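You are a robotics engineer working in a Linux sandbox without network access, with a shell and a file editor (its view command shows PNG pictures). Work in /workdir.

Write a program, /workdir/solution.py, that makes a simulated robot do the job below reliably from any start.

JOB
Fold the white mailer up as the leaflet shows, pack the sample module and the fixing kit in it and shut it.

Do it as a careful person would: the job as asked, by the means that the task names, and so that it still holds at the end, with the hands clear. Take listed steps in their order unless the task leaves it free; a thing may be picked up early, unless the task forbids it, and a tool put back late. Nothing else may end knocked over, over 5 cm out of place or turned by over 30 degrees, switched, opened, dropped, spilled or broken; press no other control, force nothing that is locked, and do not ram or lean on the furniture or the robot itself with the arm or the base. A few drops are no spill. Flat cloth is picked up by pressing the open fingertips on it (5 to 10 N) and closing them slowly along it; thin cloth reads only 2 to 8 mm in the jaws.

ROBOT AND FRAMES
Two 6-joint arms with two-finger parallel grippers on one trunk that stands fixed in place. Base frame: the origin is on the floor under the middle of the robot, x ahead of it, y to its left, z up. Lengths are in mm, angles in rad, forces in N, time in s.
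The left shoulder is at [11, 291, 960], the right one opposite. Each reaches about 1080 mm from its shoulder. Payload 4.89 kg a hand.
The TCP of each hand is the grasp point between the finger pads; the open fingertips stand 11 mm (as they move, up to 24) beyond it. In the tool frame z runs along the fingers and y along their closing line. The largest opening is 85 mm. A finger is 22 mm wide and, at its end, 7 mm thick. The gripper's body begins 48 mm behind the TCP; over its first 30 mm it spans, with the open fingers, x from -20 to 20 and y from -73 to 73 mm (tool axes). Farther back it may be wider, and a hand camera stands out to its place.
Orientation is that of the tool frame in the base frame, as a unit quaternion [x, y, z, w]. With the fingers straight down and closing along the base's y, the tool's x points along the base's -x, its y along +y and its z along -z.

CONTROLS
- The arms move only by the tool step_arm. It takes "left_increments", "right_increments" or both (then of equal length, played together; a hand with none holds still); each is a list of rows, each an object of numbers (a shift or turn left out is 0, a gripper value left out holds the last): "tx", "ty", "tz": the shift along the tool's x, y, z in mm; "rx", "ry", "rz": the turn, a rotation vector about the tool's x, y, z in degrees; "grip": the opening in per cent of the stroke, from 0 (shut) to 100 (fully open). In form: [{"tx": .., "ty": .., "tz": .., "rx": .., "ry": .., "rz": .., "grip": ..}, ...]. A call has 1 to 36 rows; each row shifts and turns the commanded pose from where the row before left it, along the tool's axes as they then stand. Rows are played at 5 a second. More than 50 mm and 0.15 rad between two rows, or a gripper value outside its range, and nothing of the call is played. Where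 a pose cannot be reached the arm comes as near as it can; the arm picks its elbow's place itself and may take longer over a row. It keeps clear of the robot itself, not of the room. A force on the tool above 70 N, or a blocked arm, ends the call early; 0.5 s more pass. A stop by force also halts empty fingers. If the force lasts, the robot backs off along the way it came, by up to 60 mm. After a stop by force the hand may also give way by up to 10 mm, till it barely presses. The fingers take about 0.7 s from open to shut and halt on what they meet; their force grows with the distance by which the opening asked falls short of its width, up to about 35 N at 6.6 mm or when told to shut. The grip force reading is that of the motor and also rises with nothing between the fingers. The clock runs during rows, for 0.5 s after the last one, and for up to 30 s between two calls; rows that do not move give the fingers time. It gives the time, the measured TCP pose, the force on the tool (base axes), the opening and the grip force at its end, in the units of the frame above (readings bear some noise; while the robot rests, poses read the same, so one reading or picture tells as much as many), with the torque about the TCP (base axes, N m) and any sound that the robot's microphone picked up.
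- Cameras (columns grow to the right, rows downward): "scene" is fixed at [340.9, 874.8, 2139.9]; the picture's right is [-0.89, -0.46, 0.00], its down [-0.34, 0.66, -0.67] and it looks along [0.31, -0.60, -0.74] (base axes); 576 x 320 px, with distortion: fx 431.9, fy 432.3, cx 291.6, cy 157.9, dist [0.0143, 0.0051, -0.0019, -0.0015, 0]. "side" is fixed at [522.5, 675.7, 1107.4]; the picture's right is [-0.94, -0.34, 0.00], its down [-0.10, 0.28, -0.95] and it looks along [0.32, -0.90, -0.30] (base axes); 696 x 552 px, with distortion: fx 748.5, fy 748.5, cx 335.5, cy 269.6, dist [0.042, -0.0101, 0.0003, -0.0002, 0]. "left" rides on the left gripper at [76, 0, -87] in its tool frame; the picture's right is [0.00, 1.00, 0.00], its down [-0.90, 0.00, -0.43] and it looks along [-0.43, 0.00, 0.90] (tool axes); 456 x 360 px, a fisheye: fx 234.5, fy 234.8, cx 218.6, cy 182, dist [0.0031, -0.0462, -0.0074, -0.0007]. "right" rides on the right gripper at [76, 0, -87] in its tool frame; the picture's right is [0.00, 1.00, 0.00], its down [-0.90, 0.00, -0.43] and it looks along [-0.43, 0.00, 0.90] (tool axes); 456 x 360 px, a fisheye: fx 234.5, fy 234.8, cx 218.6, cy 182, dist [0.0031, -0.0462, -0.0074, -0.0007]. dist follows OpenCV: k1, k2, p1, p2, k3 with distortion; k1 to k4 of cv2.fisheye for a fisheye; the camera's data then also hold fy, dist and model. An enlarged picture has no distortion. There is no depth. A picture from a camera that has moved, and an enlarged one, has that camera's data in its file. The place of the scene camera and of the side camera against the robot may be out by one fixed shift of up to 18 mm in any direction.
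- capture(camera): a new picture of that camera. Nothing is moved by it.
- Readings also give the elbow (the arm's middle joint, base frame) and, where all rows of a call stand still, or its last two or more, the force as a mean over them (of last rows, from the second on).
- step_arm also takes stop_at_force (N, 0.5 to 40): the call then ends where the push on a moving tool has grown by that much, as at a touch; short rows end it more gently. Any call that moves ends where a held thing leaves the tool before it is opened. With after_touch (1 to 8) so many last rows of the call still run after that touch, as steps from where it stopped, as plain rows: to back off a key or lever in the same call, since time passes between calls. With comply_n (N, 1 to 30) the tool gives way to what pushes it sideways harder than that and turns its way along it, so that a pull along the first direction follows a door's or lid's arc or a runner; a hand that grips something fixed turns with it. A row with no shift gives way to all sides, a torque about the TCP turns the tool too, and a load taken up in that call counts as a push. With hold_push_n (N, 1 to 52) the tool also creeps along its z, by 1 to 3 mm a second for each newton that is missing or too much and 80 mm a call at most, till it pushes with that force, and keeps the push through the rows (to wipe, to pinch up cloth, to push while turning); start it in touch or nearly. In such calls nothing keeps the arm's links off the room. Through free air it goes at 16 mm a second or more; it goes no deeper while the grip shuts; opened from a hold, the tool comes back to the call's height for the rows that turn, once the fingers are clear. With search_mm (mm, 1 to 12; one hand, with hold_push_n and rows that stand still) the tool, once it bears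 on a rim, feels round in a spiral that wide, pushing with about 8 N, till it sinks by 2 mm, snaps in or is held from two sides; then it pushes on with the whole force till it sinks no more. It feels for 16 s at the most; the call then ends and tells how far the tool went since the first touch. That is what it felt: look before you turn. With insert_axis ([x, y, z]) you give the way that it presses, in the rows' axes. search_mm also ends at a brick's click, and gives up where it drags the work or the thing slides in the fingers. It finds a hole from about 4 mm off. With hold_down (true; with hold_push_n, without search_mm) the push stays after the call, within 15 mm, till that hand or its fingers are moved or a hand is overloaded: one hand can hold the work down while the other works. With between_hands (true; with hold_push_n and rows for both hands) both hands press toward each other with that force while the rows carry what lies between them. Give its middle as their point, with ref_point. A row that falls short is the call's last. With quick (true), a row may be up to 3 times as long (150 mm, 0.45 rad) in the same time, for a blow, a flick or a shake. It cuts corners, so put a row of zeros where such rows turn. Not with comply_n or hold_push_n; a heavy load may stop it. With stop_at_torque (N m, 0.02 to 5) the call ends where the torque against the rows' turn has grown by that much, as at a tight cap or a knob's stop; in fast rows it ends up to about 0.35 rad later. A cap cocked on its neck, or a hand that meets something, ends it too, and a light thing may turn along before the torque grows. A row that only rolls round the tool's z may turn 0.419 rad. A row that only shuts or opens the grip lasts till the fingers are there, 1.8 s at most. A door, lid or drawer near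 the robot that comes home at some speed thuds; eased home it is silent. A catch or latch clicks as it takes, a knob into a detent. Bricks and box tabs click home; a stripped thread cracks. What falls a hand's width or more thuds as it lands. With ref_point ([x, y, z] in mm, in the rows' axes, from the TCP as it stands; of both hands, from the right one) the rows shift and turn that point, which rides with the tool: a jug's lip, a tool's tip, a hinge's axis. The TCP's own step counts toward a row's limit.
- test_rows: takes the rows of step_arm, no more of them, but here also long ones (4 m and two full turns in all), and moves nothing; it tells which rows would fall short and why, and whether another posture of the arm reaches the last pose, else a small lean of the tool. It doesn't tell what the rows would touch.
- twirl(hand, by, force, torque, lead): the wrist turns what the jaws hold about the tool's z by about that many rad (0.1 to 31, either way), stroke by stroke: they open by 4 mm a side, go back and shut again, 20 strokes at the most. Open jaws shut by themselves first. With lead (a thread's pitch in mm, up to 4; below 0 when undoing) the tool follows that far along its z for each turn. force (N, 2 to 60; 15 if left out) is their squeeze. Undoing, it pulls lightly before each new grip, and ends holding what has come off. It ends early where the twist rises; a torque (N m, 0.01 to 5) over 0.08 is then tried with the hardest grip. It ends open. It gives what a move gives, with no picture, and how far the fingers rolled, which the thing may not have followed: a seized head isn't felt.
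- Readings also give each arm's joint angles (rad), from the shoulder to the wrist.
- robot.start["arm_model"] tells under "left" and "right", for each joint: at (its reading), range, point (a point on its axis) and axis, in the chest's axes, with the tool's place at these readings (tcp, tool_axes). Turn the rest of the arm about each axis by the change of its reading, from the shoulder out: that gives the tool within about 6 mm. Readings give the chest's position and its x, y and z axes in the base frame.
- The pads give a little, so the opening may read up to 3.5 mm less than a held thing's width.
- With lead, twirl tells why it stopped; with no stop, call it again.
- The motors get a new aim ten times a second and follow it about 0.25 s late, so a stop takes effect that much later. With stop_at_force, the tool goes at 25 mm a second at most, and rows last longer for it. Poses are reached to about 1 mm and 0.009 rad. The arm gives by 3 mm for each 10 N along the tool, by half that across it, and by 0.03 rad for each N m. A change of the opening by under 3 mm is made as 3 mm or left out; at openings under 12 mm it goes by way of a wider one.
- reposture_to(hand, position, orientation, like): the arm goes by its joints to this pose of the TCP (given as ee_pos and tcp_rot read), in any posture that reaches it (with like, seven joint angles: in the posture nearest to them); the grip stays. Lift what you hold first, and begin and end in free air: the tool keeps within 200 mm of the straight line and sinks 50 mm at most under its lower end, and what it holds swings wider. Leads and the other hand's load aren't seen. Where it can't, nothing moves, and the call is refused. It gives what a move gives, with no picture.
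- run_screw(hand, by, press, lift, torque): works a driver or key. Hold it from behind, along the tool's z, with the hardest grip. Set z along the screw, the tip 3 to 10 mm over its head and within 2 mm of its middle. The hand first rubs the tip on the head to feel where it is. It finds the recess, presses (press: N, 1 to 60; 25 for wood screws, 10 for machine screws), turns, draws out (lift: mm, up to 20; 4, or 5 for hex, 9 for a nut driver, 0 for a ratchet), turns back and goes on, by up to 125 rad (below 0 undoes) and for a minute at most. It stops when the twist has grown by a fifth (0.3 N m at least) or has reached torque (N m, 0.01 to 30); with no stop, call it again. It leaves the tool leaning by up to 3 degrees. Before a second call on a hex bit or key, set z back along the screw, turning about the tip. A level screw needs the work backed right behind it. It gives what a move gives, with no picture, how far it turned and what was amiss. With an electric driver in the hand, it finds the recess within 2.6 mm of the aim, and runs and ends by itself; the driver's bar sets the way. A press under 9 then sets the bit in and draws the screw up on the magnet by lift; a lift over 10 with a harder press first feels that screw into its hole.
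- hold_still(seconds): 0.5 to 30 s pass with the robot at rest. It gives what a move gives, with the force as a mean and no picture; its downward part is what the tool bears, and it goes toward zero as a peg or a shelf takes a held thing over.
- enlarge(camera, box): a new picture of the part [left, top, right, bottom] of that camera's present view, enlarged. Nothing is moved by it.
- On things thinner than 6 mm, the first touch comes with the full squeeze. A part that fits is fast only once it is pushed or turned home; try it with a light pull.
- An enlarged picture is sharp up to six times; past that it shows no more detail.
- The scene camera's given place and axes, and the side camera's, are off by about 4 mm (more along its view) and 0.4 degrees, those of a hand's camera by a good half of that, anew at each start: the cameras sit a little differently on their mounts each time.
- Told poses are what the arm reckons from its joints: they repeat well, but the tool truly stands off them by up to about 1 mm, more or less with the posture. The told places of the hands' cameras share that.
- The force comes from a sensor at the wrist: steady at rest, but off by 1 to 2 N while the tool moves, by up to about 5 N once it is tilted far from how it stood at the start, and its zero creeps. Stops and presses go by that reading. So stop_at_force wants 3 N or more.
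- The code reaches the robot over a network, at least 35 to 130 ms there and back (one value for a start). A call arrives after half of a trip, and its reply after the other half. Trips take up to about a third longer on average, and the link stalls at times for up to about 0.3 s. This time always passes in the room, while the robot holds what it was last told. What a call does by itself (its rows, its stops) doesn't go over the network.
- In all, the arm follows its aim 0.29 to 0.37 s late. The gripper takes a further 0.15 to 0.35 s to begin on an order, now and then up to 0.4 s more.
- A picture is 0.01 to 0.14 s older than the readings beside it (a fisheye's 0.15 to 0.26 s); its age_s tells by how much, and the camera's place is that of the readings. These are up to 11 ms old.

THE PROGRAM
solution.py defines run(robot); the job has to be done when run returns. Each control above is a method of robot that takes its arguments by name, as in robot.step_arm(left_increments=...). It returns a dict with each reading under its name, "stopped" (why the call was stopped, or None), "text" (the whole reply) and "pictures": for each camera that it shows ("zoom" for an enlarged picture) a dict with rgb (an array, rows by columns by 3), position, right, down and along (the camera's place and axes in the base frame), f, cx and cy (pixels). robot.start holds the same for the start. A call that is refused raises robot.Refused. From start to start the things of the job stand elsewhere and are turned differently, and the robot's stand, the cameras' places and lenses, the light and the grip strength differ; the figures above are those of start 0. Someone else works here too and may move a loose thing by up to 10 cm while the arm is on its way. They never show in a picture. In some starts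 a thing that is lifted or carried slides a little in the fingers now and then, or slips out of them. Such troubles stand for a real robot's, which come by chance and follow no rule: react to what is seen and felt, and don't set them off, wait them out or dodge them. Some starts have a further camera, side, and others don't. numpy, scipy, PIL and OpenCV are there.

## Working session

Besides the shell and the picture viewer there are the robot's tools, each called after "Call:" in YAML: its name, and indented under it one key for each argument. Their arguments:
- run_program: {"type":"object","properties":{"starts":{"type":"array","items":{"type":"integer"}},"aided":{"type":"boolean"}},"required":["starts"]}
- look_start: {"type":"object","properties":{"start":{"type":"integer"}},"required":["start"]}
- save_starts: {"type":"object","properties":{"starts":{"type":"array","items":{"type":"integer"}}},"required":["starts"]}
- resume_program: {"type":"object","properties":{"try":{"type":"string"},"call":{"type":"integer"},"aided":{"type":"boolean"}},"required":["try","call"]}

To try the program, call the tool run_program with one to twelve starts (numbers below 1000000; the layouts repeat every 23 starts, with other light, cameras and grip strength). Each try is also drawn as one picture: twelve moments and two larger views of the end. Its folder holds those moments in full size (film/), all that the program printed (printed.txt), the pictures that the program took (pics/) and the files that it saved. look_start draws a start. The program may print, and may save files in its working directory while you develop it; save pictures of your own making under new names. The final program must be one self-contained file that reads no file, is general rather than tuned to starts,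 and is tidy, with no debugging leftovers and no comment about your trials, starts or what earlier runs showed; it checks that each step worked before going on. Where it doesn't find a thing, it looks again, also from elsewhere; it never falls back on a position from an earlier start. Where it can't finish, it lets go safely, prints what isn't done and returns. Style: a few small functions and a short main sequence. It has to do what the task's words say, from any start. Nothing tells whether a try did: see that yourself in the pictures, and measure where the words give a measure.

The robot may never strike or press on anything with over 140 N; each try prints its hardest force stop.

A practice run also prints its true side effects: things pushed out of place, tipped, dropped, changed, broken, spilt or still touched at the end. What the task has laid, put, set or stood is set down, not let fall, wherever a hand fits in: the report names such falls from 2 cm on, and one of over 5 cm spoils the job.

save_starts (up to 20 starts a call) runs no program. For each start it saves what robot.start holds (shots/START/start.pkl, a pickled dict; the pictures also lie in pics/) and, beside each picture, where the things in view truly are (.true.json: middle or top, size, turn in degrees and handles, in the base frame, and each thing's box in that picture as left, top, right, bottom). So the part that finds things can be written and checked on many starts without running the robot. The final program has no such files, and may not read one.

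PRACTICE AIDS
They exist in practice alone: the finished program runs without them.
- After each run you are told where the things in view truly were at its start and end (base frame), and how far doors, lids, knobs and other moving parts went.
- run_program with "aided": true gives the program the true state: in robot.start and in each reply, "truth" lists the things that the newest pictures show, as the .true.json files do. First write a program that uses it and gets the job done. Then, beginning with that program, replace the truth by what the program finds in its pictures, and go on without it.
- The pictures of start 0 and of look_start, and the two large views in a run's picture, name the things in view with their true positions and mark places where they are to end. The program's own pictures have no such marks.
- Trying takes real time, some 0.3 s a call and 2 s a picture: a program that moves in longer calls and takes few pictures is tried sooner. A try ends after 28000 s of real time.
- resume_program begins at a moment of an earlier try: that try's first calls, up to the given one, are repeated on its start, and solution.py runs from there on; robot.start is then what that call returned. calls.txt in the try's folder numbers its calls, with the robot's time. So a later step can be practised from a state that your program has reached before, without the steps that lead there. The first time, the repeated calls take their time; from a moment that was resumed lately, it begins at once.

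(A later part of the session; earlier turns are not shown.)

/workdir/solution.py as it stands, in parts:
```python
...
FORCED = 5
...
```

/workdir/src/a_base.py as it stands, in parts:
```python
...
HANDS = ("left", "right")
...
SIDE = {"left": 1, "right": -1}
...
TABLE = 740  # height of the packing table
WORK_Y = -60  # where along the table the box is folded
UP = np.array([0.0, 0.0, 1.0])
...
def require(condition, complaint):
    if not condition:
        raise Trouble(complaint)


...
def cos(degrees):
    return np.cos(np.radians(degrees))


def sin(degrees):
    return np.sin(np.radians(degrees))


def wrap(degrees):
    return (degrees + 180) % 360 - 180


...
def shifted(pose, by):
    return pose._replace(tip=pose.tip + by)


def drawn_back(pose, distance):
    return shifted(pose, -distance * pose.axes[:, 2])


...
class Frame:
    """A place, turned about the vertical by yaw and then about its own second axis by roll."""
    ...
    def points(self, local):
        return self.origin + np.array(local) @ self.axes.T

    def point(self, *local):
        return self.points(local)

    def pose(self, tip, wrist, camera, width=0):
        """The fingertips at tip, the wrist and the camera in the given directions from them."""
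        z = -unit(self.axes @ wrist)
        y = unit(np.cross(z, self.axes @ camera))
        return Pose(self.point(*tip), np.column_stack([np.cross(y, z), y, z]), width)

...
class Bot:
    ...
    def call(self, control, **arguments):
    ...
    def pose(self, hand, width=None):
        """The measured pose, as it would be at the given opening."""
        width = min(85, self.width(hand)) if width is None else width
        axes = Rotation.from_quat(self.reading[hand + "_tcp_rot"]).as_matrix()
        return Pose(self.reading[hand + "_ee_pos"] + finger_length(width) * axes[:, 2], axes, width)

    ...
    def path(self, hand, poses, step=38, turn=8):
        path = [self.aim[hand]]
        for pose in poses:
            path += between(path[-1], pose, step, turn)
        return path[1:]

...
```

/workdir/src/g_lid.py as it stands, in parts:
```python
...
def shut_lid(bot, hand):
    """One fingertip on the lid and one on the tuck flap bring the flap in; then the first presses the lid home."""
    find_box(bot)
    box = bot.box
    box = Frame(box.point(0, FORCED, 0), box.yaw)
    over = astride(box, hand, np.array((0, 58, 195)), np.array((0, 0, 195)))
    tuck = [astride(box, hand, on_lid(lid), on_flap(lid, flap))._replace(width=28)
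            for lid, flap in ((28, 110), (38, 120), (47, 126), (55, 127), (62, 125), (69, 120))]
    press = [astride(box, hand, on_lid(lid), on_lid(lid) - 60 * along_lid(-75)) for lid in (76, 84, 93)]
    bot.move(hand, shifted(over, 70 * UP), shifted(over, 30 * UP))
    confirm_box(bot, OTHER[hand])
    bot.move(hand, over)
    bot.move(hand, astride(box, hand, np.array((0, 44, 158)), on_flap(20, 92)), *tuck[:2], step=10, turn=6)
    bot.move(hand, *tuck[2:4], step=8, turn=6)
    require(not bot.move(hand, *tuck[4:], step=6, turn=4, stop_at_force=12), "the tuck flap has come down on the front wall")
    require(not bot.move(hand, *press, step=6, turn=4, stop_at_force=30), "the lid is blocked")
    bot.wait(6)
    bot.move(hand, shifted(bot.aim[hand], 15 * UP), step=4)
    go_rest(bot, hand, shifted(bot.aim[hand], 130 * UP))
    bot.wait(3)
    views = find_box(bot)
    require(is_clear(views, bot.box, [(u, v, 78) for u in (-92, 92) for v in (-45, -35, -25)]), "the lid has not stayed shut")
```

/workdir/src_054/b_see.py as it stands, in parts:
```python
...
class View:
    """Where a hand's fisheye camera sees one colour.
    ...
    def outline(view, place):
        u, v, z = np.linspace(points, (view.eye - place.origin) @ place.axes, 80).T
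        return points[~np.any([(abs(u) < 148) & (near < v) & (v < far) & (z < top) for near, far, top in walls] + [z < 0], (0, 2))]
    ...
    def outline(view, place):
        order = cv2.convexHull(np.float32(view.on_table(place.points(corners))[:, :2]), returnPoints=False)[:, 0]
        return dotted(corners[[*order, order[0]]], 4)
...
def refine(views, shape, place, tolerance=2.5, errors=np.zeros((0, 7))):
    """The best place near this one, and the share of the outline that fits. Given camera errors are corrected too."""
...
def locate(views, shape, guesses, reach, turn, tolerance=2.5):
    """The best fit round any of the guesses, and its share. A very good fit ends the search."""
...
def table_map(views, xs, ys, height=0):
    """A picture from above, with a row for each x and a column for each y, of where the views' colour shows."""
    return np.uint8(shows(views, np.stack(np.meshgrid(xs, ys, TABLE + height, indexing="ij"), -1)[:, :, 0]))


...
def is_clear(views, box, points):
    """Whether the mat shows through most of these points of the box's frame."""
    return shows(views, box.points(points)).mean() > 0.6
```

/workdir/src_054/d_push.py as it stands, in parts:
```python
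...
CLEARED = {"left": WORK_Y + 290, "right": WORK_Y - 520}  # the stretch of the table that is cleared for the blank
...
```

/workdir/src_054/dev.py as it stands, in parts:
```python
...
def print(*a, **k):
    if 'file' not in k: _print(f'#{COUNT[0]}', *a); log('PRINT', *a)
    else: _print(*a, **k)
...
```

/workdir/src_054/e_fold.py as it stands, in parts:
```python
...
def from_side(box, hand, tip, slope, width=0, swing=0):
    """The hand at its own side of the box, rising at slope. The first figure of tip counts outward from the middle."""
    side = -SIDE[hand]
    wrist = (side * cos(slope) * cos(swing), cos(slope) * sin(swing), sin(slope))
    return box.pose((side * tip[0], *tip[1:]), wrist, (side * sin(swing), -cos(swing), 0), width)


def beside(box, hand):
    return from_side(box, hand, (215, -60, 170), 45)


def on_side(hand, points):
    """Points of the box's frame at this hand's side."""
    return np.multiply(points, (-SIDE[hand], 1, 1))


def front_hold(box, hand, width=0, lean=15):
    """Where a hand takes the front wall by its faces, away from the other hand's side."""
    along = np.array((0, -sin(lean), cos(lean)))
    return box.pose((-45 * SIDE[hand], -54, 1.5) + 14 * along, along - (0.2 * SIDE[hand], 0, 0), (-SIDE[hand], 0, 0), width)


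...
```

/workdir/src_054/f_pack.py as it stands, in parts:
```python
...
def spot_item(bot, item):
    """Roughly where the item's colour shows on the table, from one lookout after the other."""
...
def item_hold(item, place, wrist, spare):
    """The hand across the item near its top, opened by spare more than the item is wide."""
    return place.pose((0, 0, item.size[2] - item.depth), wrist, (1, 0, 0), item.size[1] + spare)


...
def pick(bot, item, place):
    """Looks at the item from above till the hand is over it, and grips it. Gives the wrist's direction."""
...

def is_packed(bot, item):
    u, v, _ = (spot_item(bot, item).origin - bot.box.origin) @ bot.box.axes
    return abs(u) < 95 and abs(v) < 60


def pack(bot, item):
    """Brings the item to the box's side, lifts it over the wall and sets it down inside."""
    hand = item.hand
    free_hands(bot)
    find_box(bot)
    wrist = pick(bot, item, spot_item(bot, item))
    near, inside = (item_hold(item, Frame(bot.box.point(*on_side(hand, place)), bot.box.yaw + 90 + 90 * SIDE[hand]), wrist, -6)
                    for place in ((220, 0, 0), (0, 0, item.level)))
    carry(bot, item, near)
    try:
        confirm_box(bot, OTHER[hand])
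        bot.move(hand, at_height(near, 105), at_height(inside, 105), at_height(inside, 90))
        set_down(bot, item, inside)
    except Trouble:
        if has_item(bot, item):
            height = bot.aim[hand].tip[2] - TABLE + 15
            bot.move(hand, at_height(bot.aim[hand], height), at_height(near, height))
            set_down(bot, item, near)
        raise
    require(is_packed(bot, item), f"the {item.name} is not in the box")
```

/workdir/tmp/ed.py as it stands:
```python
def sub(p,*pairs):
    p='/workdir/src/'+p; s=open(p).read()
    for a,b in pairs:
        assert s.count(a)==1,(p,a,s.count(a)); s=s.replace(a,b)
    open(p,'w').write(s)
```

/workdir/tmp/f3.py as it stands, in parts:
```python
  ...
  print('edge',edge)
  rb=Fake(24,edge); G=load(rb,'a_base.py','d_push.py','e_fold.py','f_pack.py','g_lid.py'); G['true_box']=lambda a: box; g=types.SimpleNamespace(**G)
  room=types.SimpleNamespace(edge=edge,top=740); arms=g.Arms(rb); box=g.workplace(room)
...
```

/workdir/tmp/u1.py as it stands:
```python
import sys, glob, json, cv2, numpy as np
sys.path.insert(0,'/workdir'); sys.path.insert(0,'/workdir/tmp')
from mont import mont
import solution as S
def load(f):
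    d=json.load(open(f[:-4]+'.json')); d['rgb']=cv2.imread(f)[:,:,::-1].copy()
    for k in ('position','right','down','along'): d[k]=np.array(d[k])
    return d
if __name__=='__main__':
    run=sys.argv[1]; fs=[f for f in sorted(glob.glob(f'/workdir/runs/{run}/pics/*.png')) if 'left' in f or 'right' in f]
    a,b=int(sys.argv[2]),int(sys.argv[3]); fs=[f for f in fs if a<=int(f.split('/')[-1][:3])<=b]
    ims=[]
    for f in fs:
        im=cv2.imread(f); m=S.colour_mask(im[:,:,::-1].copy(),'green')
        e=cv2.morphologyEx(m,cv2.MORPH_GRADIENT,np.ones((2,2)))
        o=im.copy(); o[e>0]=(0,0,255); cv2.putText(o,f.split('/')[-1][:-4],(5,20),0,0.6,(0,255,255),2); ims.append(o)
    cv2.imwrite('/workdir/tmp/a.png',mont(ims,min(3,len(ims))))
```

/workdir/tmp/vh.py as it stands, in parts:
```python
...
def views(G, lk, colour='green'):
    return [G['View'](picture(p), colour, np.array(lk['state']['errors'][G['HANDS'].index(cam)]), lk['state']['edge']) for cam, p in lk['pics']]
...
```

```bash
cd /workdir; python3 - <<'P'
import sys; sys.path.insert(0,'/workdir/tmp')
from ed import sub
sub('g_lid.py',("    box = Frame(box.point(0, FORCED, 0), box.yaw)\n",""))
P
./mk.sh final; nproc; cat > tmp/u3.py <<'P'
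# offline survey on recorded pictures, optionally with extra camera error
import sys, time, re; sys.path.insert(0,'/workdir/tmp')
from u1 import *
from scipy.spatial.transform import Rotation as R
from multiprocessing import Pool
def one(arg):
    run,seed=arg
    fs=[f for f in sorted(glob.glob(f'/workdir/runs/{run}/pics/*.png')) if ('left' in f or 'right' in f) and '000_' not in f][:6]
    rng=np.random.default_rng(seed)
    ex=[(rng.normal(size=3)*1.3*(seed>0), rng.normal(size=3)*np.radians(0.15)*(seed>0)) for _ in range(2)]
    errors=np.zeros((2,7)); views=[]
    for f in fs:
        d=load(f); k=0 if 'left' in f else 1
        A=np.column_stack([d[a] for a in ('right','down','along')])
        d['position']=d['position']+A@ex[k][0]; A=A@R.from_rotvec(ex[k][1]).as_matrix()
        d['right'],d['down'],d['along']=A.T
        views.append(S.View(d,'green',errors[k],600))
    t=time.time()
    xs, ys = np.arange(400, 1100, 2), np.arange(-1000, 700, 10)
    mat = S.table_map(views, xs, ys); columns = mat.sum(0) > 60
    edge=np.median(xs[mat[:, columns].argmax(0)])
    guesses=[S.Frame((edge+200,S.WORK_Y-140,740),yaw) for yaw in range(0,360,24)]
    box,share=S.locate(views,S.FLAT,guesses,270,8,tolerance=8); sh=[share]
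    for tol in (8,4,2.5):
        box,share=S.refine(views,S.FLAT,box,tol,errors); sh.append(share)
    return f"{run} {seed} edge {edge} box {box.origin[:2].round(1)} {box.yaw:.1f} shares {np.round(sh,2)} t={time.time()-t:.0f} L{errors[0].round(1)} R{errors[1].round(1)}"
if __name__=='__main__':
    np.set_printoptions(suppress=True,linewidth=200)
    args=[(f'047_start{n}',s) for n in eval(sys.argv[1]) for s in eval(sys.argv[2])]
    with Pool(6) as p:
        for r in p.imap(one,args): print(r,flush=True)
P
OMP_NUM_THREADS=1 python3 tmp/u3.py "range(200,212)" "[0]"; for n in 200 201 202 203 204 205 206 207 208 209 210 211; do ls runs/047_start$n | tr '\n' ' '; break; done
```

```text
2
047_start200 0 edge 592.0 box [ 786.6 -187.3] -141.1 shares [0.96 0.97 0.96 0.94] t=10 L[ 0.1 -0.2  0.3 -0.2  0.9  0.5  0.7] R[-0.7 -0.1 -0.2  0.2 -0.4 -0.2  1. ]
047_start201 0 edge 594.0 box [ 771.1 -138.2] -152.2 shares [0.93 0.94 0.93 0.9 ] t=11 L[-0.8  4.6 -0.5 -0.5 -0.2 -0.8  1.1] R[ 2.6  0.   1.5  0.4  0.1 -1.   1.1]
047_start202 0 edge 588.0 box [ 759.3 -198.9] -78.5 shares [0.99 0.99 0.99 0.98] t=14 L[-0.3 -0.4  0.7  0.7  1.5 -0.2  0.4] R[-0.1 -2.4  0.6  1.6 -1.2 -0.1  0.7]
047_start203 0 edge 640.0 box [ 794.5 -123.1] -105.5 shares [0.98 0.98 0.97 0.96] t=11 L[-0.2  0.7  0.  -0.1  0.4 -0.   0.6] R[ 0.  -0.6 -0.1  0.5 -0.3 -0.1  0.6]
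047_start204 0 edge 594.0 box [ 761.1 -233.9] -110.8 shares [0.97 0.98 0.97 0.95] t=13 L[ 0.1  0.1  0.6 -0.1  1.   0.3  0.8] R[-2.1  0.8 -0.1 -0.3 -0.7  0.5  0.7]
047_start205 0 edge 590.0 box [ 785.4 -283.6] -100.9 shares [0.98 0.98 0.97 0.96] t=11 L[ 0.  -2.4  0.5  0.4  0.2  0.4  0.7] R[-0.5  1.4 -0.  -0.1 -0.  -0.1  0.9]
047_start206 0 edge 592.0 box [ 849.7 -340.5] 39.1 shares [0.94 0.97 0.95 0.92] t=4 L[0.2 0.  2.8 1.8 5.7 1.6 0.9] R[ 0.4  0.7  0.6 -0.2 -0.2  0.8  0.4]
047_start207 0 edge 594.0 box [ 773.6 -131. ] -105.7 shares [0.97 0.97 0.97 0.95] t=10 L[-0.1  0.6  1.2  0.   0.3  0.   0.5] R[ 0.6  2.7  0.4 -0.1  0.   0.9  0.4]
047_start208 0 edge 590.0 box [ 762.8 -138.1] -90.4 shares [0.98 0.98 0.97 0.95] t=10 L[-2.9 -0.1 -0.   0.7 -0.4 -0.1  0.7] R[-0.   0.  -0.3  0.4  0.7  0.6  1. ]
047_start209 0 edge 590.0 box [ 756.9 -184.1] -145.1 shares [0.96 0.97 0.96 0.95] t=9 L[-0.3  1.7 -0.1 -0.5 -0.8 -0.   0.9] R[ 0.2 -1.2  0.1  4.5 -0.  -0.3  1. ]
047_start210 0 edge 642.0 box [ 812.7 -300.5] -43.5 shares [0.9  0.91 0.87 0.84] t=9 L[-0.4 -0.8 -0.1  0.1 -0.6  0.8  1.1] R[-0.   1.7 -0.6 -0.5  0.2 -0.   1. ]
047_start211 0 edge 592.0 box [ 751.4 -178.7] -104.2 shares [0.96 0.97 0.96 0.94] t=8 L[ 0.   0.2  0.4  0.   1.1 -0.   0.6] R[-0.3 -0.1 -0.1  0.2 -0.4  0.3  1.2]
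calls.txt film film.png pics printed.txt solution.py 
```

```bash
cd /workdir; sed -i 's/Pool(6)/Pool(2)/' tmp/u3.py; OMP_NUM_THREADS=1 python3 tmp/u3.py "range(200,212)" "[1,2,3]" | cut -c1-110
```

```text
047_start200 1 edge 592.0 box [ 787.3 -187.4] -141.2 shares [0.97 0.97 0.96 0.93] t=3 L[ 0.2  0.5  0.6 -0.8  2
047_start200 2 edge 592.0 box [ 787.3 -186.1] -141.2 shares [0.97 0.97 0.95 0.93] t=3 L[ 0.2  0.1  0.9 -0.7  2
047_start200 3 edge 586.0 box [ 785.4 -188.6] -141.0 shares [0.96 0.97 0.95 0.93] t=3 L[ 0.7 -0.   0.8 -0.4  3
047_start201 1 edge 596.0 box [ 770.7 -137.7] -152.2 shares [0.91 0.94 0.94 0.91] t=3 L[ 0.   7.8 -0.4 -0.4  0
047_start201 2 edge 596.0 box [ 770.6 -136.7] -152.2 shares [0.91 0.95 0.94 0.91] t=3 L[ 0.2  4.9 -0.7 -3.2  0
047_start201 3 edge 590.0 box [ 770.2 -137.6] -152.1 shares [0.92 0.95 0.94 0.91] t=3 L[-0.   2.7 -0.2 -0.7  0
047_start202 1 edge 588.0 box [ 759.9 -199.1] -78.6 shares [0.98 0.99 0.98 0.98] t=4 L[-0.   1.   0.9  0.3  3.
047_start202 2 edge 590.0 box [ 759.4 -198.2] -78.6 shares [0.98 0.98 0.98 0.97] t=4 L[ 0.4  0.   0.5 -0.1  2.
047_start202 3 edge 584.0 box [ 760.3 -198.5] -78.5 shares [0.95 0.99 0.98 0.98] t=4 L[ 0.7 -3.2  0.6  1.1  1.
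047_start203 1 edge 642.0 box [ 795.7 -122.8] -105.6 shares [0.98 0.98 0.97 0.96] t=3 L[ 0.3  1.5  0.  -0.5  1
047_start203 2 edge 642.0 box [ 795.7 -122.1] -105.7 shares [0.98 0.98 0.97 0.96] t=3 L[ 0.3  0.5  0.  -1.   1
047_start203 3 edge 636.0 box [ 794.  -123.1] -105.4 shares [0.98 0.98 0.97 0.95] t=4 L[ 1.2 -0.4  0.1  0.   1
047_start204 1 edge 594.0 box [ 762.  -233.4] -110.9 shares [0.97 0.98 0.97 0.93] t=4 L[ 0.3  0.4  0.4 -0.4  1
047_start204 2 edge 594.0 box [ 761.7 -233.6] -110.9 shares [0.97 0.98 0.96 0.93] t=3 L[ 0.5  0.3  0.1 -0.4  2
047_start204 3 edge 588.0 box [ 759.3 -234. ] -110.8 shares [0.97 0.98 0.97 0.95] t=3 L[ 0.6 -0.8  0.1 -0.3  2
047_start205 1 edge 592.0 box [ 785.9 -283.3] -101.0 shares [0.98 0.99 0.98 0.96] t=4 L[ 0.2 -0.8  0.3  0.   1
047_start205 2 edge 592.0 box [ 785.4 -282.7] -100.9 shares [0.95 0.99 0.98 0.96] t=3 L[ 0.  -1.8  0.3  0.   1
047_start205 3 edge 588.0 box [ 784.3 -283.7] -100.9 shares [0.99 0.99 0.97 0.96] t=4 L[ 0.  -3.   0.4  0.6  1
047_start206 1 edge 592.0 box [ 849.9 -340.2] 39.0 shares [0.93 0.97 0.94 0.91] t=1 L[0.4 0.  4.7 0.5 5.7 0.7 
047_start206 2 edge 594.0 box [ 849.6 -339.6] 39.1 shares [0.93 0.97 0.95 0.91] t=1 L[ 0.1 -0.   1.8 -0.   7.9
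047_start206 3 edge 588.0 box [ 848.7 -341.2] 39.0 shares [0.83 0.97 0.94 0.91] t=5 L[ 0.2 -0.4  2.1  2.3  7.9
047_start207 1 edge 596.0 box [ 773.8 -131.2] -105.7 shares [0.97 0.97 0.97 0.95] t=4 L[-0.   1.   2.6 -1.9  1
047_start207 2 edge 596.0 box [ 773.7 -130.7] -105.8 shares [0.97 0.97 0.97 0.95] t=4 L[ 0.2  0.1  1.2 -2.1  2
047_start207 3 edge 592.0 box [ 772.3 -130.9] -105.5 shares [0.97 0.98 0.97 0.96] t=3 L[ 0.3 -0.6  0.9 -0.1  1
047_start208 1 edge 592.0 box [ 763.7 -138.3] -90.4 shares [0.98 0.98 0.97 0.96] t=4 L[-0.8  0.4  0.  -0.1 -0.
047_start208 2 edge 592.0 box [ 763.6 -137.3] -90.5 shares [0.98 0.98 0.97 0.96] t=4 L[-0.9 -0.1 -0.2 -0.  -0.
047_start208 3 edge 586.0 box [ 761.1 -138.8] -90.4 shares [0.97 0.98 0.97 0.92] t=4 L[-0.3 -0.1  0.   1.7 -0.
047_start209 1 edge 592.0 box [ 757.7 -184. ] -145.2 shares [0.96 0.97 0.96 0.94] t=3 L[ 0.2  2.9 -0.1 -1.   0
047_start209 2 edge 592.0 box [ 757.1 -183. ] -145.2 shares [0.96 0.97 0.96 0.95] t=3 L[-0.1  2.9  0.  -0.6  0
047_start209 3 edge 586.0 box [ 756.2 -184.7] -144.9 shares [0.95 0.97 0.95 0.94] t=3 L[ 0.4  0.2  0.  -0.8  0
047_start210 1 edge 644.0 box [ 813.5 -300.1] -43.6 shares [0.89 0.91 0.87 0.84] t=4 L[-0.2 -0.1  0.3 -0.3 -0.
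047_start210 2 edge 644.0 box [ 813.6 -298.7] -43.5 shares [0.9  0.91 0.87 0.84] t=4 L[-0.4 -1.1 -0.1 -0.2 -0.
047_start210 3 edge 640.0 box [ 810.5 -300.6] -43.5 shares [0.86 0.92 0.88 0.83] t=4 L[-0.1 -0.9  0.2 -0.   0.
047_start211 1 edge 592.0 box [ 752.1 -178.8] -104.2 shares [0.96 0.97 0.96 0.94] t=3 L[ 0.   1.1  0.1 -0.7  3
047_start211 2 edge 594.0 box [ 752. -178.] -104.3 shares [0.96 0.97 0.96 0.94] t=3 L[ 0.3  0.2 -0.1 -0.8  3.2
047_start211 3 edge 588.0 box [ 749.8 -179.4] -104.1 shares [0.94 0.97 0.97 0.94] t=4 L[ 0.4 -0.   0.4  0.1  3
```

```bash
cd /workdir; python3 - <<'P'
import sys; sys.path.insert(0,'/workdir/tmp')
from ed import sub
sub('f_pack.py',('''def is_packed(bot, item):
    u, v, _ = (spot_item(bot, item).origin - bot.box.origin) @ bot.box.axes
''','''def is_inside(box, place):
    u, v, _ = (place.origin - box.origin) @ box.axes
'''),('''    wrist = pick(bot, item, spot_item(bot, item))
    near, inside = (item_hold(item, Frame(bot.box.point(*on_side(hand, place)), bot.box.yaw + 90 + 90 * SIDE[hand]), wrist, -6)
                    for place in ((220, 0, 0), (0, 0, item.level)))
''','''    box, place = bot.box, spot_item(bot, item)
    if is_inside(box, place):
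        return
    wrist, yaw = pick(bot, item, place), box.yaw + 90 + 90 * SIDE[hand]
    near = item_hold(item, Frame(box.point(-220 * SIDE[hand], 0, 0), yaw), wrist, -6)
    inside = item_hold(item, Frame(box.point(0, 0, item.level), yaw), wrist, -6)
'''),('require(is_packed(bot, item), ','require(is_inside(box, spot_item(bot, item)), '))
P
awk 'length>120 {print FILENAME":"FNR": "$0}' src/[a-z]_*.py
```

```text
src/a_base.py:171:             rows = {hand + "_increments": list(map(row_for, [self.aim[hand], *path], path[:36])) for hand, path in paths.items()}
src/a_base.py:187:         """Notes the hand's new aim: the measured pose where the robot has made it so, or where the free hand is off its aim."""
src/b_see.py:31:         self.dark = cv2.dilate(np.uint8((brightness < 0.3 * np.percentile(brightness, 90)) & (mask == 0)), np.ones((5, 5)))
src/b_see.py:40:         pixels = self.camera["cy"] - 0.5 + self.camera["fy"] * scale * y, self.camera["cx"] - 0.5 + self.camera["f"] * scale * x
src/b_see.py:59:     return [View(bot.call("capture", camera=hand)["pictures"][hand], colour, bot.camera_errors[HANDS.index(hand)], bot.edge)
src/b_see.py:75:     """Card that lies on the table, given by the right half of its outline. Walls (v from, v to, height) hide some of it."""
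src/b_see.py:81:         return points[~np.any([(abs(u) < 148) & (near < v) & (v < far) & (z < top) for near, far, top in walls] + [z < 0], (0, 2))]
src/b_see.py:96: SIDE_LINE = [(146, -55), (163, -55), (170, -51), (232.3, -48.3), (233.5, 0), (232.3, 48.3), (170, 51), (163, 55), (146, 55)]
src/b_see.py:97: LID_LINE = [(143.5, 56), (143.5, 100), (119, 114), (96, 119), (116, 133), (142.7, 166), (142.7, 197.5), (87, 217), (82.5, 224),
src/b_see.py:198:         guesses = [Frame(bot.box.origin + (x, y, 0), bot.box.yaw + turn) for turn, x, y in product(turns, shifts, shifts)]
src/d_push.py:41:     trespasses = (edge + 50 - weight.real, CLEARED["right"] - corners.imag.min(0), corners.imag.max(0) - CLEARED["left"],
src/d_push.py:42:                   np.minimum(corners.real - edge - 365, WORK_Y - 150 - corners.imag).max(0))  # the leaflet's corner of the table
src/d_push.py:54:     misses = (corner - edge + 12, edge + 15 - weight, 3 * (abs(slant - 25) - 20), (abs(place.imag - WORK_Y) - 185) / 4.5)
src/d_push.py:64:         place, heading, first, cost = (np.broadcast_to(part, cost.shape)[np.isfinite(cost)] for part in (place, heading, first, cost))
src/d_push.py:85:     start, *poses = (Frame((point.real, point.imag, TABLE), 0).pose((0, 0, 11 * abs(lean)), (lean.real, lean.imag, 1), (-1, 0, 0))
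src/e_fold.py:77:     """Takes the upright lid by its faces and sets the box down at goal. Its place is noted on the way, should it slip."""
src/e_fold.py:85:         bot.box = Frame(start.origin + part * (goal.origin - start.origin), start.yaw + part * wrap(goal.yaw - start.yaw))
src/e_fold.py:142:     return box.pose((-45 * SIDE[hand], -54, 1.5) + 14 * along, along - (0.2 * SIDE[hand], 0, 0), (-SIDE[hand], 0, 0), width)
src/e_fold.py:154:     """Sets the lifted box down on its place. If it touches early, it has slid in the fingers, which then take it anew."""
src/e_fold.py:229:     bot.move("right", opened, drawn_back(opened, 50), shifted(drawn_back(opened, 110), 40 * UP), beside(bot.box, "right"))
src/e_fold.py:237:     track = [(75, -52, 0), (34, -52, 0), (34, -5, 0), (26, 15, 0), (12, 28, 3), (-5, 33, 6), (-22, 32, 9), (-30, gap + 5, 10),
src/e_fold.py:239:     poses = [from_side(bot.box, hand, np.add(crease, (out, -end * inward, 0)), 32, swing=-end * swing) for out, inward, swing in track]
src/e_fold.py:252:         require(is_clear(views, bot.box, on_side(hand, [(u, 60 * end, 40) for u in (122, 128, 134)])), "an ear still sticks out")
src/e_fold.py:258:     return from_side(box, hand, (98 + out + width / 2 * sin(slope), along, height - width / 2 * cos(slope)), slope, width)
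src/e_fold.py:269:     under, up, away = ([leading_finger(box, hand, out, -15, height, 40, 0) for out, height in keys] for keys in (under, up, away))
src/e_fold.py:293:     lift = [(150, -15, 55, 40, 0), (100, -15, 55, 40, 0), (75, -15, 82, 40, 0), (50, -15, 98, 40, 24), (25, -15, 107, 40, 48)]
src/g_lid.py:40:     require(is_clear(views, bot.box, on_side(hand, [(u, 56, 125) for u in (120, 127, 134)])), "the wing still sticks out")
src/g_lid.py:57:     return box.pose((back + front) / 2, np.cross((1, 0, 0), back - front), (-SIDE[hand], 0, 0), np.linalg.norm(back - front))
src/g_lid.py:82:     require(not bot.move(hand, *tuck[4:], step=6, turn=4, stop_at_force=12), "the tuck flap has come down on the front wall")
src/g_lid.py:89:     require(is_clear(views, bot.box, [(u, v, 78) for u in (-92, 92) for v in (-45, -35, -25)]), "the lid has not stayed shut")
```

```bash
cd /workdir; python3 - <<'P'
import sys; sys.path.insert(0,'/workdir/tmp')
from ed import sub
sub('a_base.py',
('''            rows = {hand + "_increments": list(map(row_for, [self.aim[hand], *path], path[:36])) for hand, path in paths.items()}
''','''            rows = {hand + "_increments": list(map(row_for, [self.aim[hand], *path], path[:36]))
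                    for hand, path in paths.items()}
'''),
('''Notes the hand's new aim: the measured pose where the robot has made it so, or where the free hand is off its aim.''',
 '''Notes the hand's new aim. It is the measured pose after a stop, or where the free hand is off its aim.'''))
sub('b_see.py',
('''        self.dark = cv2.dilate(np.uint8((brightness < 0.3 * np.percentile(brightness, 90)) & (mask == 0)), np.ones((5, 5)))
''','''        dark = (brightness < 0.3 * np.percentile(brightness, 90)) & (mask == 0)
        self.dark = cv2.dilate(np.uint8(dark), np.ones((5, 5)))
'''),
('''        pixels = self.camera["cy"] - 0.5 + self.camera["fy"] * scale * y, self.camera["cx"] - 0.5 + self.camera["f"] * scale * x
        return pixels, np''','''        rows = self.camera["cy"] - 0.5 + self.camera["fy"] * scale * y
        columns = self.camera["cx"] - 0.5 + self.camera["f"] * scale * x
        return (rows, columns), np'''),
('''    return [View(bot.call("capture", camera=hand)["pictures"][hand], colour, bot.camera_errors[HANDS.index(hand)], bot.edge)
            for hand in hands]
''','''    pictures = {hand: bot.call("capture", camera=hand)["pictures"][hand] for hand in hands}
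    return [View(pictures[hand], colour, bot.camera_errors[HANDS.index(hand)], bot.edge) for hand in hands]
'''),
('''Card that lies on the table, given by the right half of its outline. Walls (v from, v to, height) hide some of it.''',
 '''Card that lies on the table, given by the right half of its outline. Walls (v from, v to, height) hide some.'''),
('''        return points[~np.any([(abs(u) < 148) & (near < v) & (v < far) & (z < top) for near, far, top in walls] + [z < 0], (0, 2))]
''','''        hidden = [(abs(u) < 148) & (near < v) & (v < far) & (z < top) for near, far, top in walls]
        return points[~np.any(hidden + [z < 0], (0, 2))]
'''),
('''(232.3, 48.3), (170, 51), (163, 55), (146, 55)]
LID_LINE = [(143.5, 56), (143.5, 100), (119, 114), (96, 119), (116, 133), (142.7, 166), (142.7, 197.5), (87, 217), (82.5, 224),
            (82.5, 262),''','''(232.3, 48.3),
             (170, 51), (163, 55), (146, 55)]
LID_LINE = [(143.5, 56), (143.5, 100), (119, 114), (96, 119), (116, 133), (142.7, 166), (142.7, 197.5),
            (87, 217), (82.5, 224), (82.5, 262),'''),
('''bot.box.yaw + turn) for turn, x, y in product(turns, shifts, shifts)]''','''bot.box.yaw + turn)
                   for turn, x, y in product(turns, shifts, shifts)]'''))
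sub('d_push.py',
('''    trespasses = (edge + 50 - weight.real, CLEARED["right"] - corners.imag.min(0), corners.imag.max(0) - CLEARED["left"],
                  np.minimum(corners.real - edge - 365, WORK_Y - 150 - corners.imag).max(0))  # the leaflet's corner of the table
''','''    toward_leaflet = np.minimum(corners.real - edge - 365, WORK_Y - 150 - corners.imag).max(0)
    trespasses = (edge + 50 - weight.real, toward_leaflet,
                  CLEARED["right"] - corners.imag.min(0), corners.imag.max(0) - CLEARED["left"])
'''),
('''    misses = (corner - edge + 12, edge + 15 - weight, 3 * (abs(slant - 25) - 20), (abs(place.imag - WORK_Y) - 185) / 4.5)
''','''    aside = abs(place.imag - WORK_Y)
    misses = (corner - edge + 12, edge + 15 - weight, 3 * (abs(slant - 25) - 20), (aside - 185) / 4.5)
'''),
('''        place, heading, first, cost = (np.broadcast_to(part, cost.shape)[np.isfinite(cost)] for part in (place, heading, first, cost))
''','''        place, heading, first, cost = (np.broadcast_to(part, cost.shape)[np.isfinite(cost)]
                                       for part in (place, heading, first, cost))
'''),
('''    start, *poses = (Frame((point.real, point.imag, TABLE), 0).pose((0, 0, 11 * abs(lean)), (lean.real, lean.imag, 1), (-1, 0, 0))
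                     for point in track)
''','''    leaning = Frame((0, 0, TABLE), 0).pose((0, 0, 11 * abs(lean)), (lean.real, lean.imag, 1), (-1, 0, 0))
    start, *poses = (shifted(leaning, (point.real, point.imag, 0)) for point in track)
'''))
sub('e_fold.py',
('''Takes the upright lid by its faces and sets the box down at goal. Its place is noted on the way, should it slip.''',
 '''Takes the upright lid by its faces and sets the box down at goal, noting its place on the way.'''),
('''        bot.box = Frame(start.origin + part * (goal.origin - start.origin), start.yaw + part * wrap(goal.yaw - start.yaw))
''','''        yaw = start.yaw + part * wrap(goal.yaw - start.yaw)
        bot.box = Frame(start.origin + part * (goal.origin - start.origin), yaw)
'''),
('''    along = np.array((0, -sin(lean), cos(lean)))
    return box.pose((-45 * SIDE[hand], -54, 1.5) + 14 * along, along - (0.2 * SIDE[hand], 0, 0), (-SIDE[hand], 0, 0), width)
''','''    along, aside = np.array((0, -sin(lean), cos(lean))), np.array((-SIDE[hand], 0, 0))
    return box.pose((0, -54, 1.5) + 45 * aside + 14 * along, along + 0.2 * aside, aside, width)
'''),
('''Sets the lifted box down on its place. If it touches early, it has slid in the fingers, which then take it anew.''',
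 '''Sets the lifted box down. If it touches early, it has slid in the fingers, which then take it anew.'''),
('''shifted(drawn_back(opened, 110), 40 * UP), beside(bot.box, "right"))''','''shifted(drawn_back(opened, 110), 40 * UP),
             beside(bot.box, "right"))'''),
('''(-22, 32, 9), (-30, gap + 5, 10),
             (-34''','''(-22, 32, 9),
             (-30, gap + 5, 10), (-34'''),
('''swing=-end * swing) for out, inward, swing in track]''','''swing=-end * swing)
             for out, inward, swing in track]'''),
('''        require(is_clear(views, bot.box, on_side(hand, [(u, 60 * end, 40) for u in (122, 128, 134)])), "an ear still sticks out")
''','''        unfolded = on_side(hand, [(u, 60 * end, 40) for u in (122, 128, 134)])
        require(is_clear(views, bot.box, unfolded), "an ear still sticks out")
'''),
('''    return from_side(box, hand, (98 + out + width / 2 * sin(slope), along, height - width / 2 * cos(slope)), slope, width)
''','''    tip = (98 + out + width / 2 * sin(slope), along, height - width / 2 * cos(slope))
    return from_side(box, hand, tip, slope, width)
'''),
('''for out, height in keys] for keys in (under, up, away))''','''for out, height in keys]
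                       for keys in (under, up, away))'''),
('''(75, -15, 82, 40, 0), (50, -15, 98, 40, 24), (25''','''(75, -15, 82, 40, 0),
            (50, -15, 98, 40, 24), (25'''))
sub('g_lid.py',
('''    require(is_clear(views, bot.box, on_side(hand, [(u, 56, 125) for u in (120, 127, 134)])), "the wing still sticks out")
''','''    unfolded = on_side(hand, [(u, 56, 125) for u in (120, 127, 134)])
    require(is_clear(views, bot.box, unfolded), "the wing still sticks out")
'''),
('''    return box.pose((back + front) / 2, np.cross((1, 0, 0), back - front), (-SIDE[hand], 0, 0), np.linalg.norm(back - front))
''','''    span = back - front
    return box.pose((back + front) / 2, np.cross((1, 0, 0), span), (-SIDE[hand], 0, 0), np.linalg.norm(span))
'''),
('"the tuck flap has come down on the front wall"','"the tuck flap has met the front wall"'),
('''    require(is_clear(views, bot.box, [(u, v, 78) for u in (-92, 92) for v in (-45, -35, -25)]), "the lid has not stayed shut")
''','''    ajar = [(u, v, 78) for u in (-92, 92) for v in (-45, -35, -25)]
    require(is_clear(views, bot.box, ajar), "the lid has not stayed shut")
'''))
P
./mk.sh final; awk 'length>120 {print FILENAME":"FNR": "$0}' solution.py; python3 -m pyflakes solution.py 2>&1 | head; wc -l solution.py; cat fake.py | head -60
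```

```text
python3.13: No module named pyflakes
1161 solution.py
"""Runs solution.py on kinematics alone: reach, joint margins, hand-hand and hand-table distances."""
import sys, pickle, numpy as np
import model as M
from scipy.spatial.transform import Rotation as Rot
class Fake:
    class Refused(Exception): pass
    def __init__(s, start=24, edge=605):
        d = pickle.load(open(f'/workdir/shots/{start}/start.pkl', 'rb')); s.edge = edge; s.clock = 0; s.n = 0
        s.q = {h: np.array(d[h + '_joint angles'])[M.J] for h in ('left', 'right')}; s.w = {h: 85. for h in s.q}
        s.pose = {h: M.fk(h, s.q[h])[:2] for h in s.q}; s.start = s.reply(); s.log = []; s.reset()
    def reset(s): s.worst = dict(err=(0,), joint=(999,), hands=(99,), table=(99,), dq=(0,))
    def reply(s, **kw):
        r = dict(stopped=None, text='', clock=s.clock, pictures={}, **kw)
        for h, (p, R) in s.pose.items():
            r[h + '_ee_pos'] = p.copy(); r[h + '_tcp_rot'] = Rot.from_matrix(R).as_quat(); r[h + '_ft_force'] = [0, 0, 20]
            r[h + '_grip_width'] = max(s.w[h], 2.8)
        return r
    def shapes(s, h): return M.hand(h, *s.pose[h], s.w[h], s.q[h])
    def step_arm(s, left_increments=None, right_increments=None, **kw):
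        rows = {h: r for h, r in (('left', left_increments), ('right', right_increments)) if r}; s.n += 1
        W = s.worst
        for i in range(len(next(iter(rows.values())))):
            for h, rs in rows.items():
                r = rs[i]; p, R = s.pose[h]; t = np.array([r[k] for k in ('tx', 'ty', 'tz')]); w = np.radians([r[k] for k in ('rx', 'ry', 'rz')])
                assert np.linalg.norm(t) <= 50 and np.linalg.norm(w) <= .15, (t, w)
                s.pose[h] = (p + R @ t, R @ M.rv(w)); s.w[h] = r.get('grip', s.w[h] / .85) * .85
                q, e = M.ik(h, *s.pose[h], s.q[h]); W['dq'] = max(W['dq'], (round(np.degrees(abs(q - s.q[h]).max())), h[0])); s.q[h] = q
                m = M.margin(h, q); W['err'] = max(W['err'], (round(e), h[0])); W['joint'] = min(W['joint'], (round(m[0]), m[1], h[0]))
                W['table'] = min(W['table'], M.floor(s.shapes(h), ('pad', 'finger'), s.edge) + (h[0],))
            W['hands'] = min(W['hands'], M.dist(s.shapes('left'), s.shapes('right'), cap=60))
            s.clock += .2; s.log.append({h: (*s.pose[h], s.w[h], s.q[h]) for h in s.q})
        s.clock += .6
        return s.reply()
    def report(s, tag):
        W = s.worst; flags = []
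        if W['err'][0] > 1: flags.append(f"ERR{W['err']}")
        if W['joint'][0] < 20: flags.append(f"joint{W['joint']}")
        if W['dq'][0] > 18: flags.append(f"dq{W['dq']}")
        if W['hands'][0] < 40: flags.append(f"hands{W['hands']}")
        if W['table'][0] < 15: flags.append(f"table{W['table']}")
        if flags: print(f'{s.clock:.0f}s row{len(s.log)} {tag}', *flags)
        s.reset()
def load(robot, *files):
    G = {}; exec(''.join(open('/workdir/src/' + f).read() for f in files), G)
    G['local'] = lambda *a: ''
    G['note'] = lambda arms, tag, hand=None: robot.report(tag)
    return G
```

```bash
cd /workdir; rm -rf src_057; cp -r src src_057; python3 -c "import solution; print('ok')"
```

```text
ok
```

Call:
run_program:
  starts: [212,213,214,215,216,217,218,219,220,221,222,223]
  aided: false

```text
start 212: the program ran to its end; ended at 728 s after 388 calls; force stops 0; side effects: none; picture: runs/057_start212/film.png
truly, at the start (base frame, mm): white mailer middle [748.0, -117.0, 741.0], turned -119.0 degrees; sample module middle [736.0, 231.0, 752.0], turned 58.0 degrees; white mailer inside top [751.0, -119.0, 743.0], turned -119.0 degrees; fixing kit middle [779.0, -527.0, 749.0], turned 64.0 degrees; white mailer left front ear middle [730.0, 28.0, 741.0], turned to -0.0 degrees (shut 90.0, open 0.0); white mailer right inner wall middle [650.0, -294.0, 741.0], turned to 0.0 degrees (shut 90.0, open 0.0); white mailer left inner wall middle [845.0, 60.0, 741.0], turned to 0.0 degrees (shut 90.0, open 0.0); white mailer left wall top middle [828.0, 29.0, 741.0], turned to 0.0 degrees (shut 90.0, open 0.0); white mailer left outer wall middle [811.0, -2.0, 741.0], turned to -0.0 degrees (shut 90.0, open 0.0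); white mailer front wall middle [672.0, -75.0, 741.0], turned to 0.0 degrees (shut 90.0, open 0.0); white mailer right wall top middle [667.0, -263.0, 741.0], turned to 0.0 degrees (shut 90.0, open 0.0); white mailer right back ear middle [765.0, -262.0, 741.0], turned to 0.0 degrees (shut 90.0, open 0.0); white mailer right outer wall middle [685.0, -232.0, 741.0], turned to -0.0 degrees (shut 90.0, open 0.0); white mailer right lid wing middle [844.0, -297.0, 741.0], turned to 0.0 degrees (shut 90.0, open 0.0); white mailer left back ear middle [880.0, -54.0, 741.0], turned to 0.0 degrees (shut 90.0, open 0.0); white mailer right front ear middle [616.0, -180.0, 741.0], turned to -0.0 degrees (shut 90.0, open 0.0)
truly, at the end (base frame, mm): white mailer middle [722.0, -62.0, 741.0], turned -88.0 degrees; sample module middle [721.0, -66.0, 755.0], turned 91.0 degrees; white mailer inside top [726.0, -62.0, 743.0], turned -88.0 degrees; fixing kit middle [720.0, -66.0, 776.0], turned 91.0 degrees; white mailer right wall top middle [724.0, -157.0, 807.0], turned to 90.2 degrees (shut 90.0, open 0.0); white mailer left wall top middle [719.0, 33.0, 807.0], turned to 90.3 degrees (shut 90.0, open 0.0); white mailer right front ear middle [694.0, -158.0, 773.0], turned to 89.5 degrees (shut 90.0, open 0.0); white mailer left front ear middle [688.0, 32.0, 773.0], turned to 89.5 degrees (shut 90.0, open 0.0); white mailer right outer wall middle [724.0, -161.0, 774.0], turned to 89.6 degrees (shut 90.0, open 0.0); white mailer left outer wall middle [719.0, 36.0, 774.0], turned to 89.6 degrees (shut 90.0, open 0.0); white mailer right lid wing middle [725.0, -149.0, 780.0], turned to 89.1 degrees (shut 90.0, open 0.0); white mailer right inner wall middle [724.0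, -153.0, 775.0], turned to 89.2 degrees (shut 90.0, open 0.0); white mailer left lid wing middle [721.0, 25.0, 780.0], turned to 89.4 degrees (shut 90.0, open 0.0); white mailer left inner wall middle [719.0, 29.0, 775.0], turned to 89.0 degrees (shut 90.0, open 0.0); white mailer right back ear middle [754.0, -156.0, 772.0], turned to 89.5 degrees (shut 90.0, open 0.0); white mailer left back ear middle [748.0, 34.0, 772.0], turned to 89.5 degrees (shut 90.0, open 0.0)
truly, parts that move: white mailer left front ear turns from 90 (shut) to 0 (open) degrees: -0 at the start, -23.6 to 169.2 on the way, 89.5 at the end; white mailer right inner wall turns from 90 (shut) to 0 (open) degrees: 0 at the start, 0 to 109.6 on the way, 89.2 at the end; white mailer left inner wall turns from 90 (shut) to 0 (open) degrees: 0 at the start, 0 to 109.7 on the way, 89 at the end; white mailer left wall top turns from 90 (shut) to 0 (open) degrees: 0 at the start, 0 to 99.5 on the way, 90.3 at the end; white mailer left outer wall turns from 90 (shut) to 0 (open) degrees: -0 at the start, -0 to 93.4 on the way, 89.6 at the end; white mailer front wall turns from 90 (shut) to 0 (open) degrees: 0 at the start, 0 to 145.1 on the way, 89.4 at the end; white mailer right wall top turns from 90 (shut) to 0 (open) degrees: 0 at the start, 0 to 99.4 on the way, 90.2 at the end; white mailer right back ear turns from 90 (shut) to 0 (open) degrees: 0 at the start, -71.5 to 170.6 on the way, 89.5 at the end
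The mailer is folded, packed and shut.

start 213: the program ran to its end; ended at 678 s after 354 calls; force stops 0; side effects: none; picture: runs/057_start213/film.png
truly, at the start (base frame, mm): white mailer middle [805.0, -339.0, 741.0], turned 144.0 degrees; sample module middle [766.0, 71.0, 752.0], turned 78.0 degrees; white mailer inside top [802.0, -342.0, 743.0], turned 144.0 degrees; fixing kit middle [844.0, -679.0, 749.0], turned -167.0 degrees; white mailer right inner wall middle [642.0, -219.0, 741.0], turned to -0.0 degrees (shut 90.0, open 0.0); white mailer right wall top middle [670.0, -240.0, 741.0], turned to -0.0 degrees (shut 90.0, open 0.0); white mailer right front ear middle [759.0, -200.0, 741.0], turned to -0.0 degrees (shut 90.0, open 0.0); white mailer right outer wall middle [699.0, -261.0, 741.0], turned to -0.0 degrees (shut 90.0, open 0.0)
truly, at the end (base frame, mm): white mailer middle [769.0, -66.0, 741.0], turned -89.0 degrees; sample module middle [764.0, -69.0, 755.0], turned 92.0 degrees; white mailer inside top [773.0, -66.0, 743.0], turned -89.0 degrees; fixing kit middle [770.0, -67.0, 776.0], turned -88.0 degrees; white mailer right wall top middle [771.0, -161.0, 806.0], turned to 90.4 degrees (shut 90.0, open 0.0); white mailer left wall top middle [767.0, 29.0, 806.0], turned to 92.6 degrees (shut 90.0, open 0.0); white mailer right front ear middle [741.0, -162.0, 773.0], turned to 89.5 degrees (shut 90.0, open 0.0); white mailer left front ear middle [736.0, 29.0, 773.0], turned to 89.5 degrees (shut 90.0, open 0.0); white mailer right outer wall middle [771.0, -164.0, 774.0], turned to 89.6 degrees (shut 90.0, open 0.0); white mailer right lid wing middle [772.0, -153.0, 780.0], turned to 89.1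 degrees (shut 90.0, open 0.0); white mailer right inner wall middle [771.0, -157.0, 774.0], turned to 88.9 degrees (shut 90.0, open 0.0); white mailer left outer wall middle [767.0, 33.0, 774.0], turned to 89.6 degrees (shut 90.0, open 0.0); white mailer left lid wing middle [768.0, 22.0, 780.0], turned to 89.1 degrees (shut 90.0, open 0.0); white mailer left inner wall middle [767.0, 26.0, 774.0], turned to 86.8 degrees (shut 90.0, open 0.0); white mailer right back ear middle [801.0, -160.0, 772.0], turned to 89.5 degrees (shut 90.0, open 0.0); white mailer left back ear middle [796.0, 30.0, 772.0], turned to 89.5 degrees (shut 90.0, open 0.0)
truly, parts that move: white mailer right inner wall turns from 90 (shut) to 0 (open) degrees: -0 at the start, -0 to 100.9 on the way, 88.9 at the end; white mailer right wall top turns from 90 (shut) to 0 (open) degrees: -0 at the start, -0 to 99.5 on the way, 90.4 at the end; white mailer right front ear turns from 90 (shut) to 0 (open) degrees: -0 at the start, -20.8 to 169.9 on the way, 89.5 at the end; white mailer right outer wall turns from 90 (shut) to 0 (open) degrees: -0 at the start, -2.2 to 93 on the way, 89.6 at the end; white mailer right back ear turns from 90 (shut) to 0 (open) degrees: 0 at the start, -75.5 to 172 on the way, 89.5 at the end; white mailer right lid wing turns from 90 (shut) to 0 (open) degrees: 0 at the start, -0.2 to 162.6 on the way, 89.1 at the end; white mailer back wall turns from 90 (shut) to 0 (open) degrees: -0 at the start, -0 to 161.6 on the way, 91.2 at the end; white mailer lid turns from 90 (shut) to 0 (open) degrees: -0 at the start, -41.8 to 91.4 on the way, 91.3 at the end
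The mailer is folded, packed and shut.

start 214: the program ran to its end; ended at 715 s after 398 calls; force stops 0; side effects: none; picture: runs/057_start214/film.png
truly, at the start (base frame, mm): white mailer middle [782.0, -325.0, 741.0], turned -90.0 degrees; sample module middle [734.0, 75.0, 752.0], turned -88.0 degrees; white mailer inside top [786.0, -325.0, 743.0], turned -90.0 degrees; fixing kit middle [775.0, -654.0, 749.0], turned -19.0 degrees; white mailer right front ear middle [697.0, -444.0, 741.0], turned to -0.0 degrees (shut 90.0, open 0.0); white mailer front wall middle [696.0, -325.0, 741.0], turned to 0.0 degrees (shut 90.0, open 0.0); white mailer left front ear middle [697.0, -206.0, 741.0], turned to -0.0 degrees (shut 90.0, open 0.0); white mailer left inner wall middle [782.0, -123.0, 741.0], turned to 0.0 degrees (shut 90.0, open 0.0); white mailer right wall top middle [782.0, -492.0, 741.0], turned to 0.0 degrees (shut 90.0, open 0.0); white mailer right inner wall middle [782.0, -527.0, 741.0], turned to 0.0 degrees (shut 90.0, open 0.0); white mailer right outer wall middle [782.0, -456.0, 741.0], turned to -0.0 degrees (shut 90.0, open 0.0); white mailer left wall top middle [782.0, -158.0, 741.0], turned to 0.0 degrees (shut 90.0, open 0.0); white mailer left outer wall middle [782.0, -194.0, 741.0], turned to -0.0 degrees (shut 90.0, open 0.0)
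truly, at the end (base frame, mm): white mailer middle [717.0, -61.0, 741.0], turned -89.0 degrees; sample module middle [713.0, -65.0, 755.0], turned -90.0 degrees; white mailer inside top [721.0, -61.0, 743.0], turned -89.0 degrees; fixing kit middle [718.0, -62.0, 776.0], turned 91.0 degrees; white mailer right wall top middle [718.0, -156.0, 806.0], turned to 92.7 degrees (shut 90.0, open 0.0); white mailer left wall top middle [716.0, 34.0, 807.0], turned to 87.8 degrees (shut 90.0, open 0.0); white mailer right front ear middle [688.0, -157.0, 773.0], turned to 89.5 degrees (shut 90.0, open 0.0); white mailer left front ear middle [685.0, 34.0, 773.0], turned to 89.5 degrees (shut 90.0, open 0.0); white mailer right outer wall middle [718.0, -160.0, 774.0], turned to 89.6 degrees (shut 90.0, open 0.0); white mailer left outer wall middle [716.0, 37.0, 774.0], turned to 89.6 degrees (shut 90.0, open 0.0); white mailer right lid wing middle [719.0, -149.0, 781.0], turned to 89.1 degrees (shut 90.0, open 0.0); white mailer right inner wall middle [718.0, -153.0, 774.0], turned to 86.7 degrees (shut 90.0, open 0.0); white mailer left lid wing middle [717.0, 26.0, 781.0], turned to 89.1 degrees (shut 90.0, open 0.0); white mailer left inner wall middle [716.0, 30.0, 775.0], turned to 91.5 degrees (shut 90.0, open 0.0); white mailer right back ear middle [748.0, -156.0, 772.0], turned to 89.5 degrees (shut 90.0, open 0.0); white mailer left back ear middle [745.0, 34.0, 772.0], turned to 89.5 degrees (shut 90.0, open 0.0)
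truly, parts that move: white mailer right front ear turns from 90 (shut) to 0 (open) degrees: -0 at the start, -22.6 to 167.9 on the way, 89.5 at the end; white mailer front wall turns from 90 (shut) to 0 (open) degrees: 0 at the start, 0 to 144.7 on the way, 89.2 at the end; white mailer left front ear turns from 90 (shut) to 0 (open) degrees: -0 at the start, -22.6 to 170.3 on the way, 89.5 at the end; white mailer left inner wall turns from 90 (shut) to 0 (open) degrees: 0 at the start, 0 to 109.8 on the way, 91.5 at the end; white mailer right wall top turns from 90 (shut) to 0 (open) degrees: 0 at the start, 0 to 99.5 on the way, 92.7 at the end; white mailer right inner wall turns from 90 (shut) to 0 (open) degrees: 0 at the start, 0 to 99.4 on the way, 86.7 at the end; white mailer right outer wall turns from 90 (shut) to 0 (open) degrees: -0 at the start, -2.2 to 92.8 on the way, 89.6 at the end; white mailer left wall top turns from 90 (shut) to 0 (open) degrees: 0 at the start, 0 to 99.5 on the way, 87.8 at the end
Trouble with raising the right wall: the fingers did not get under the side wall
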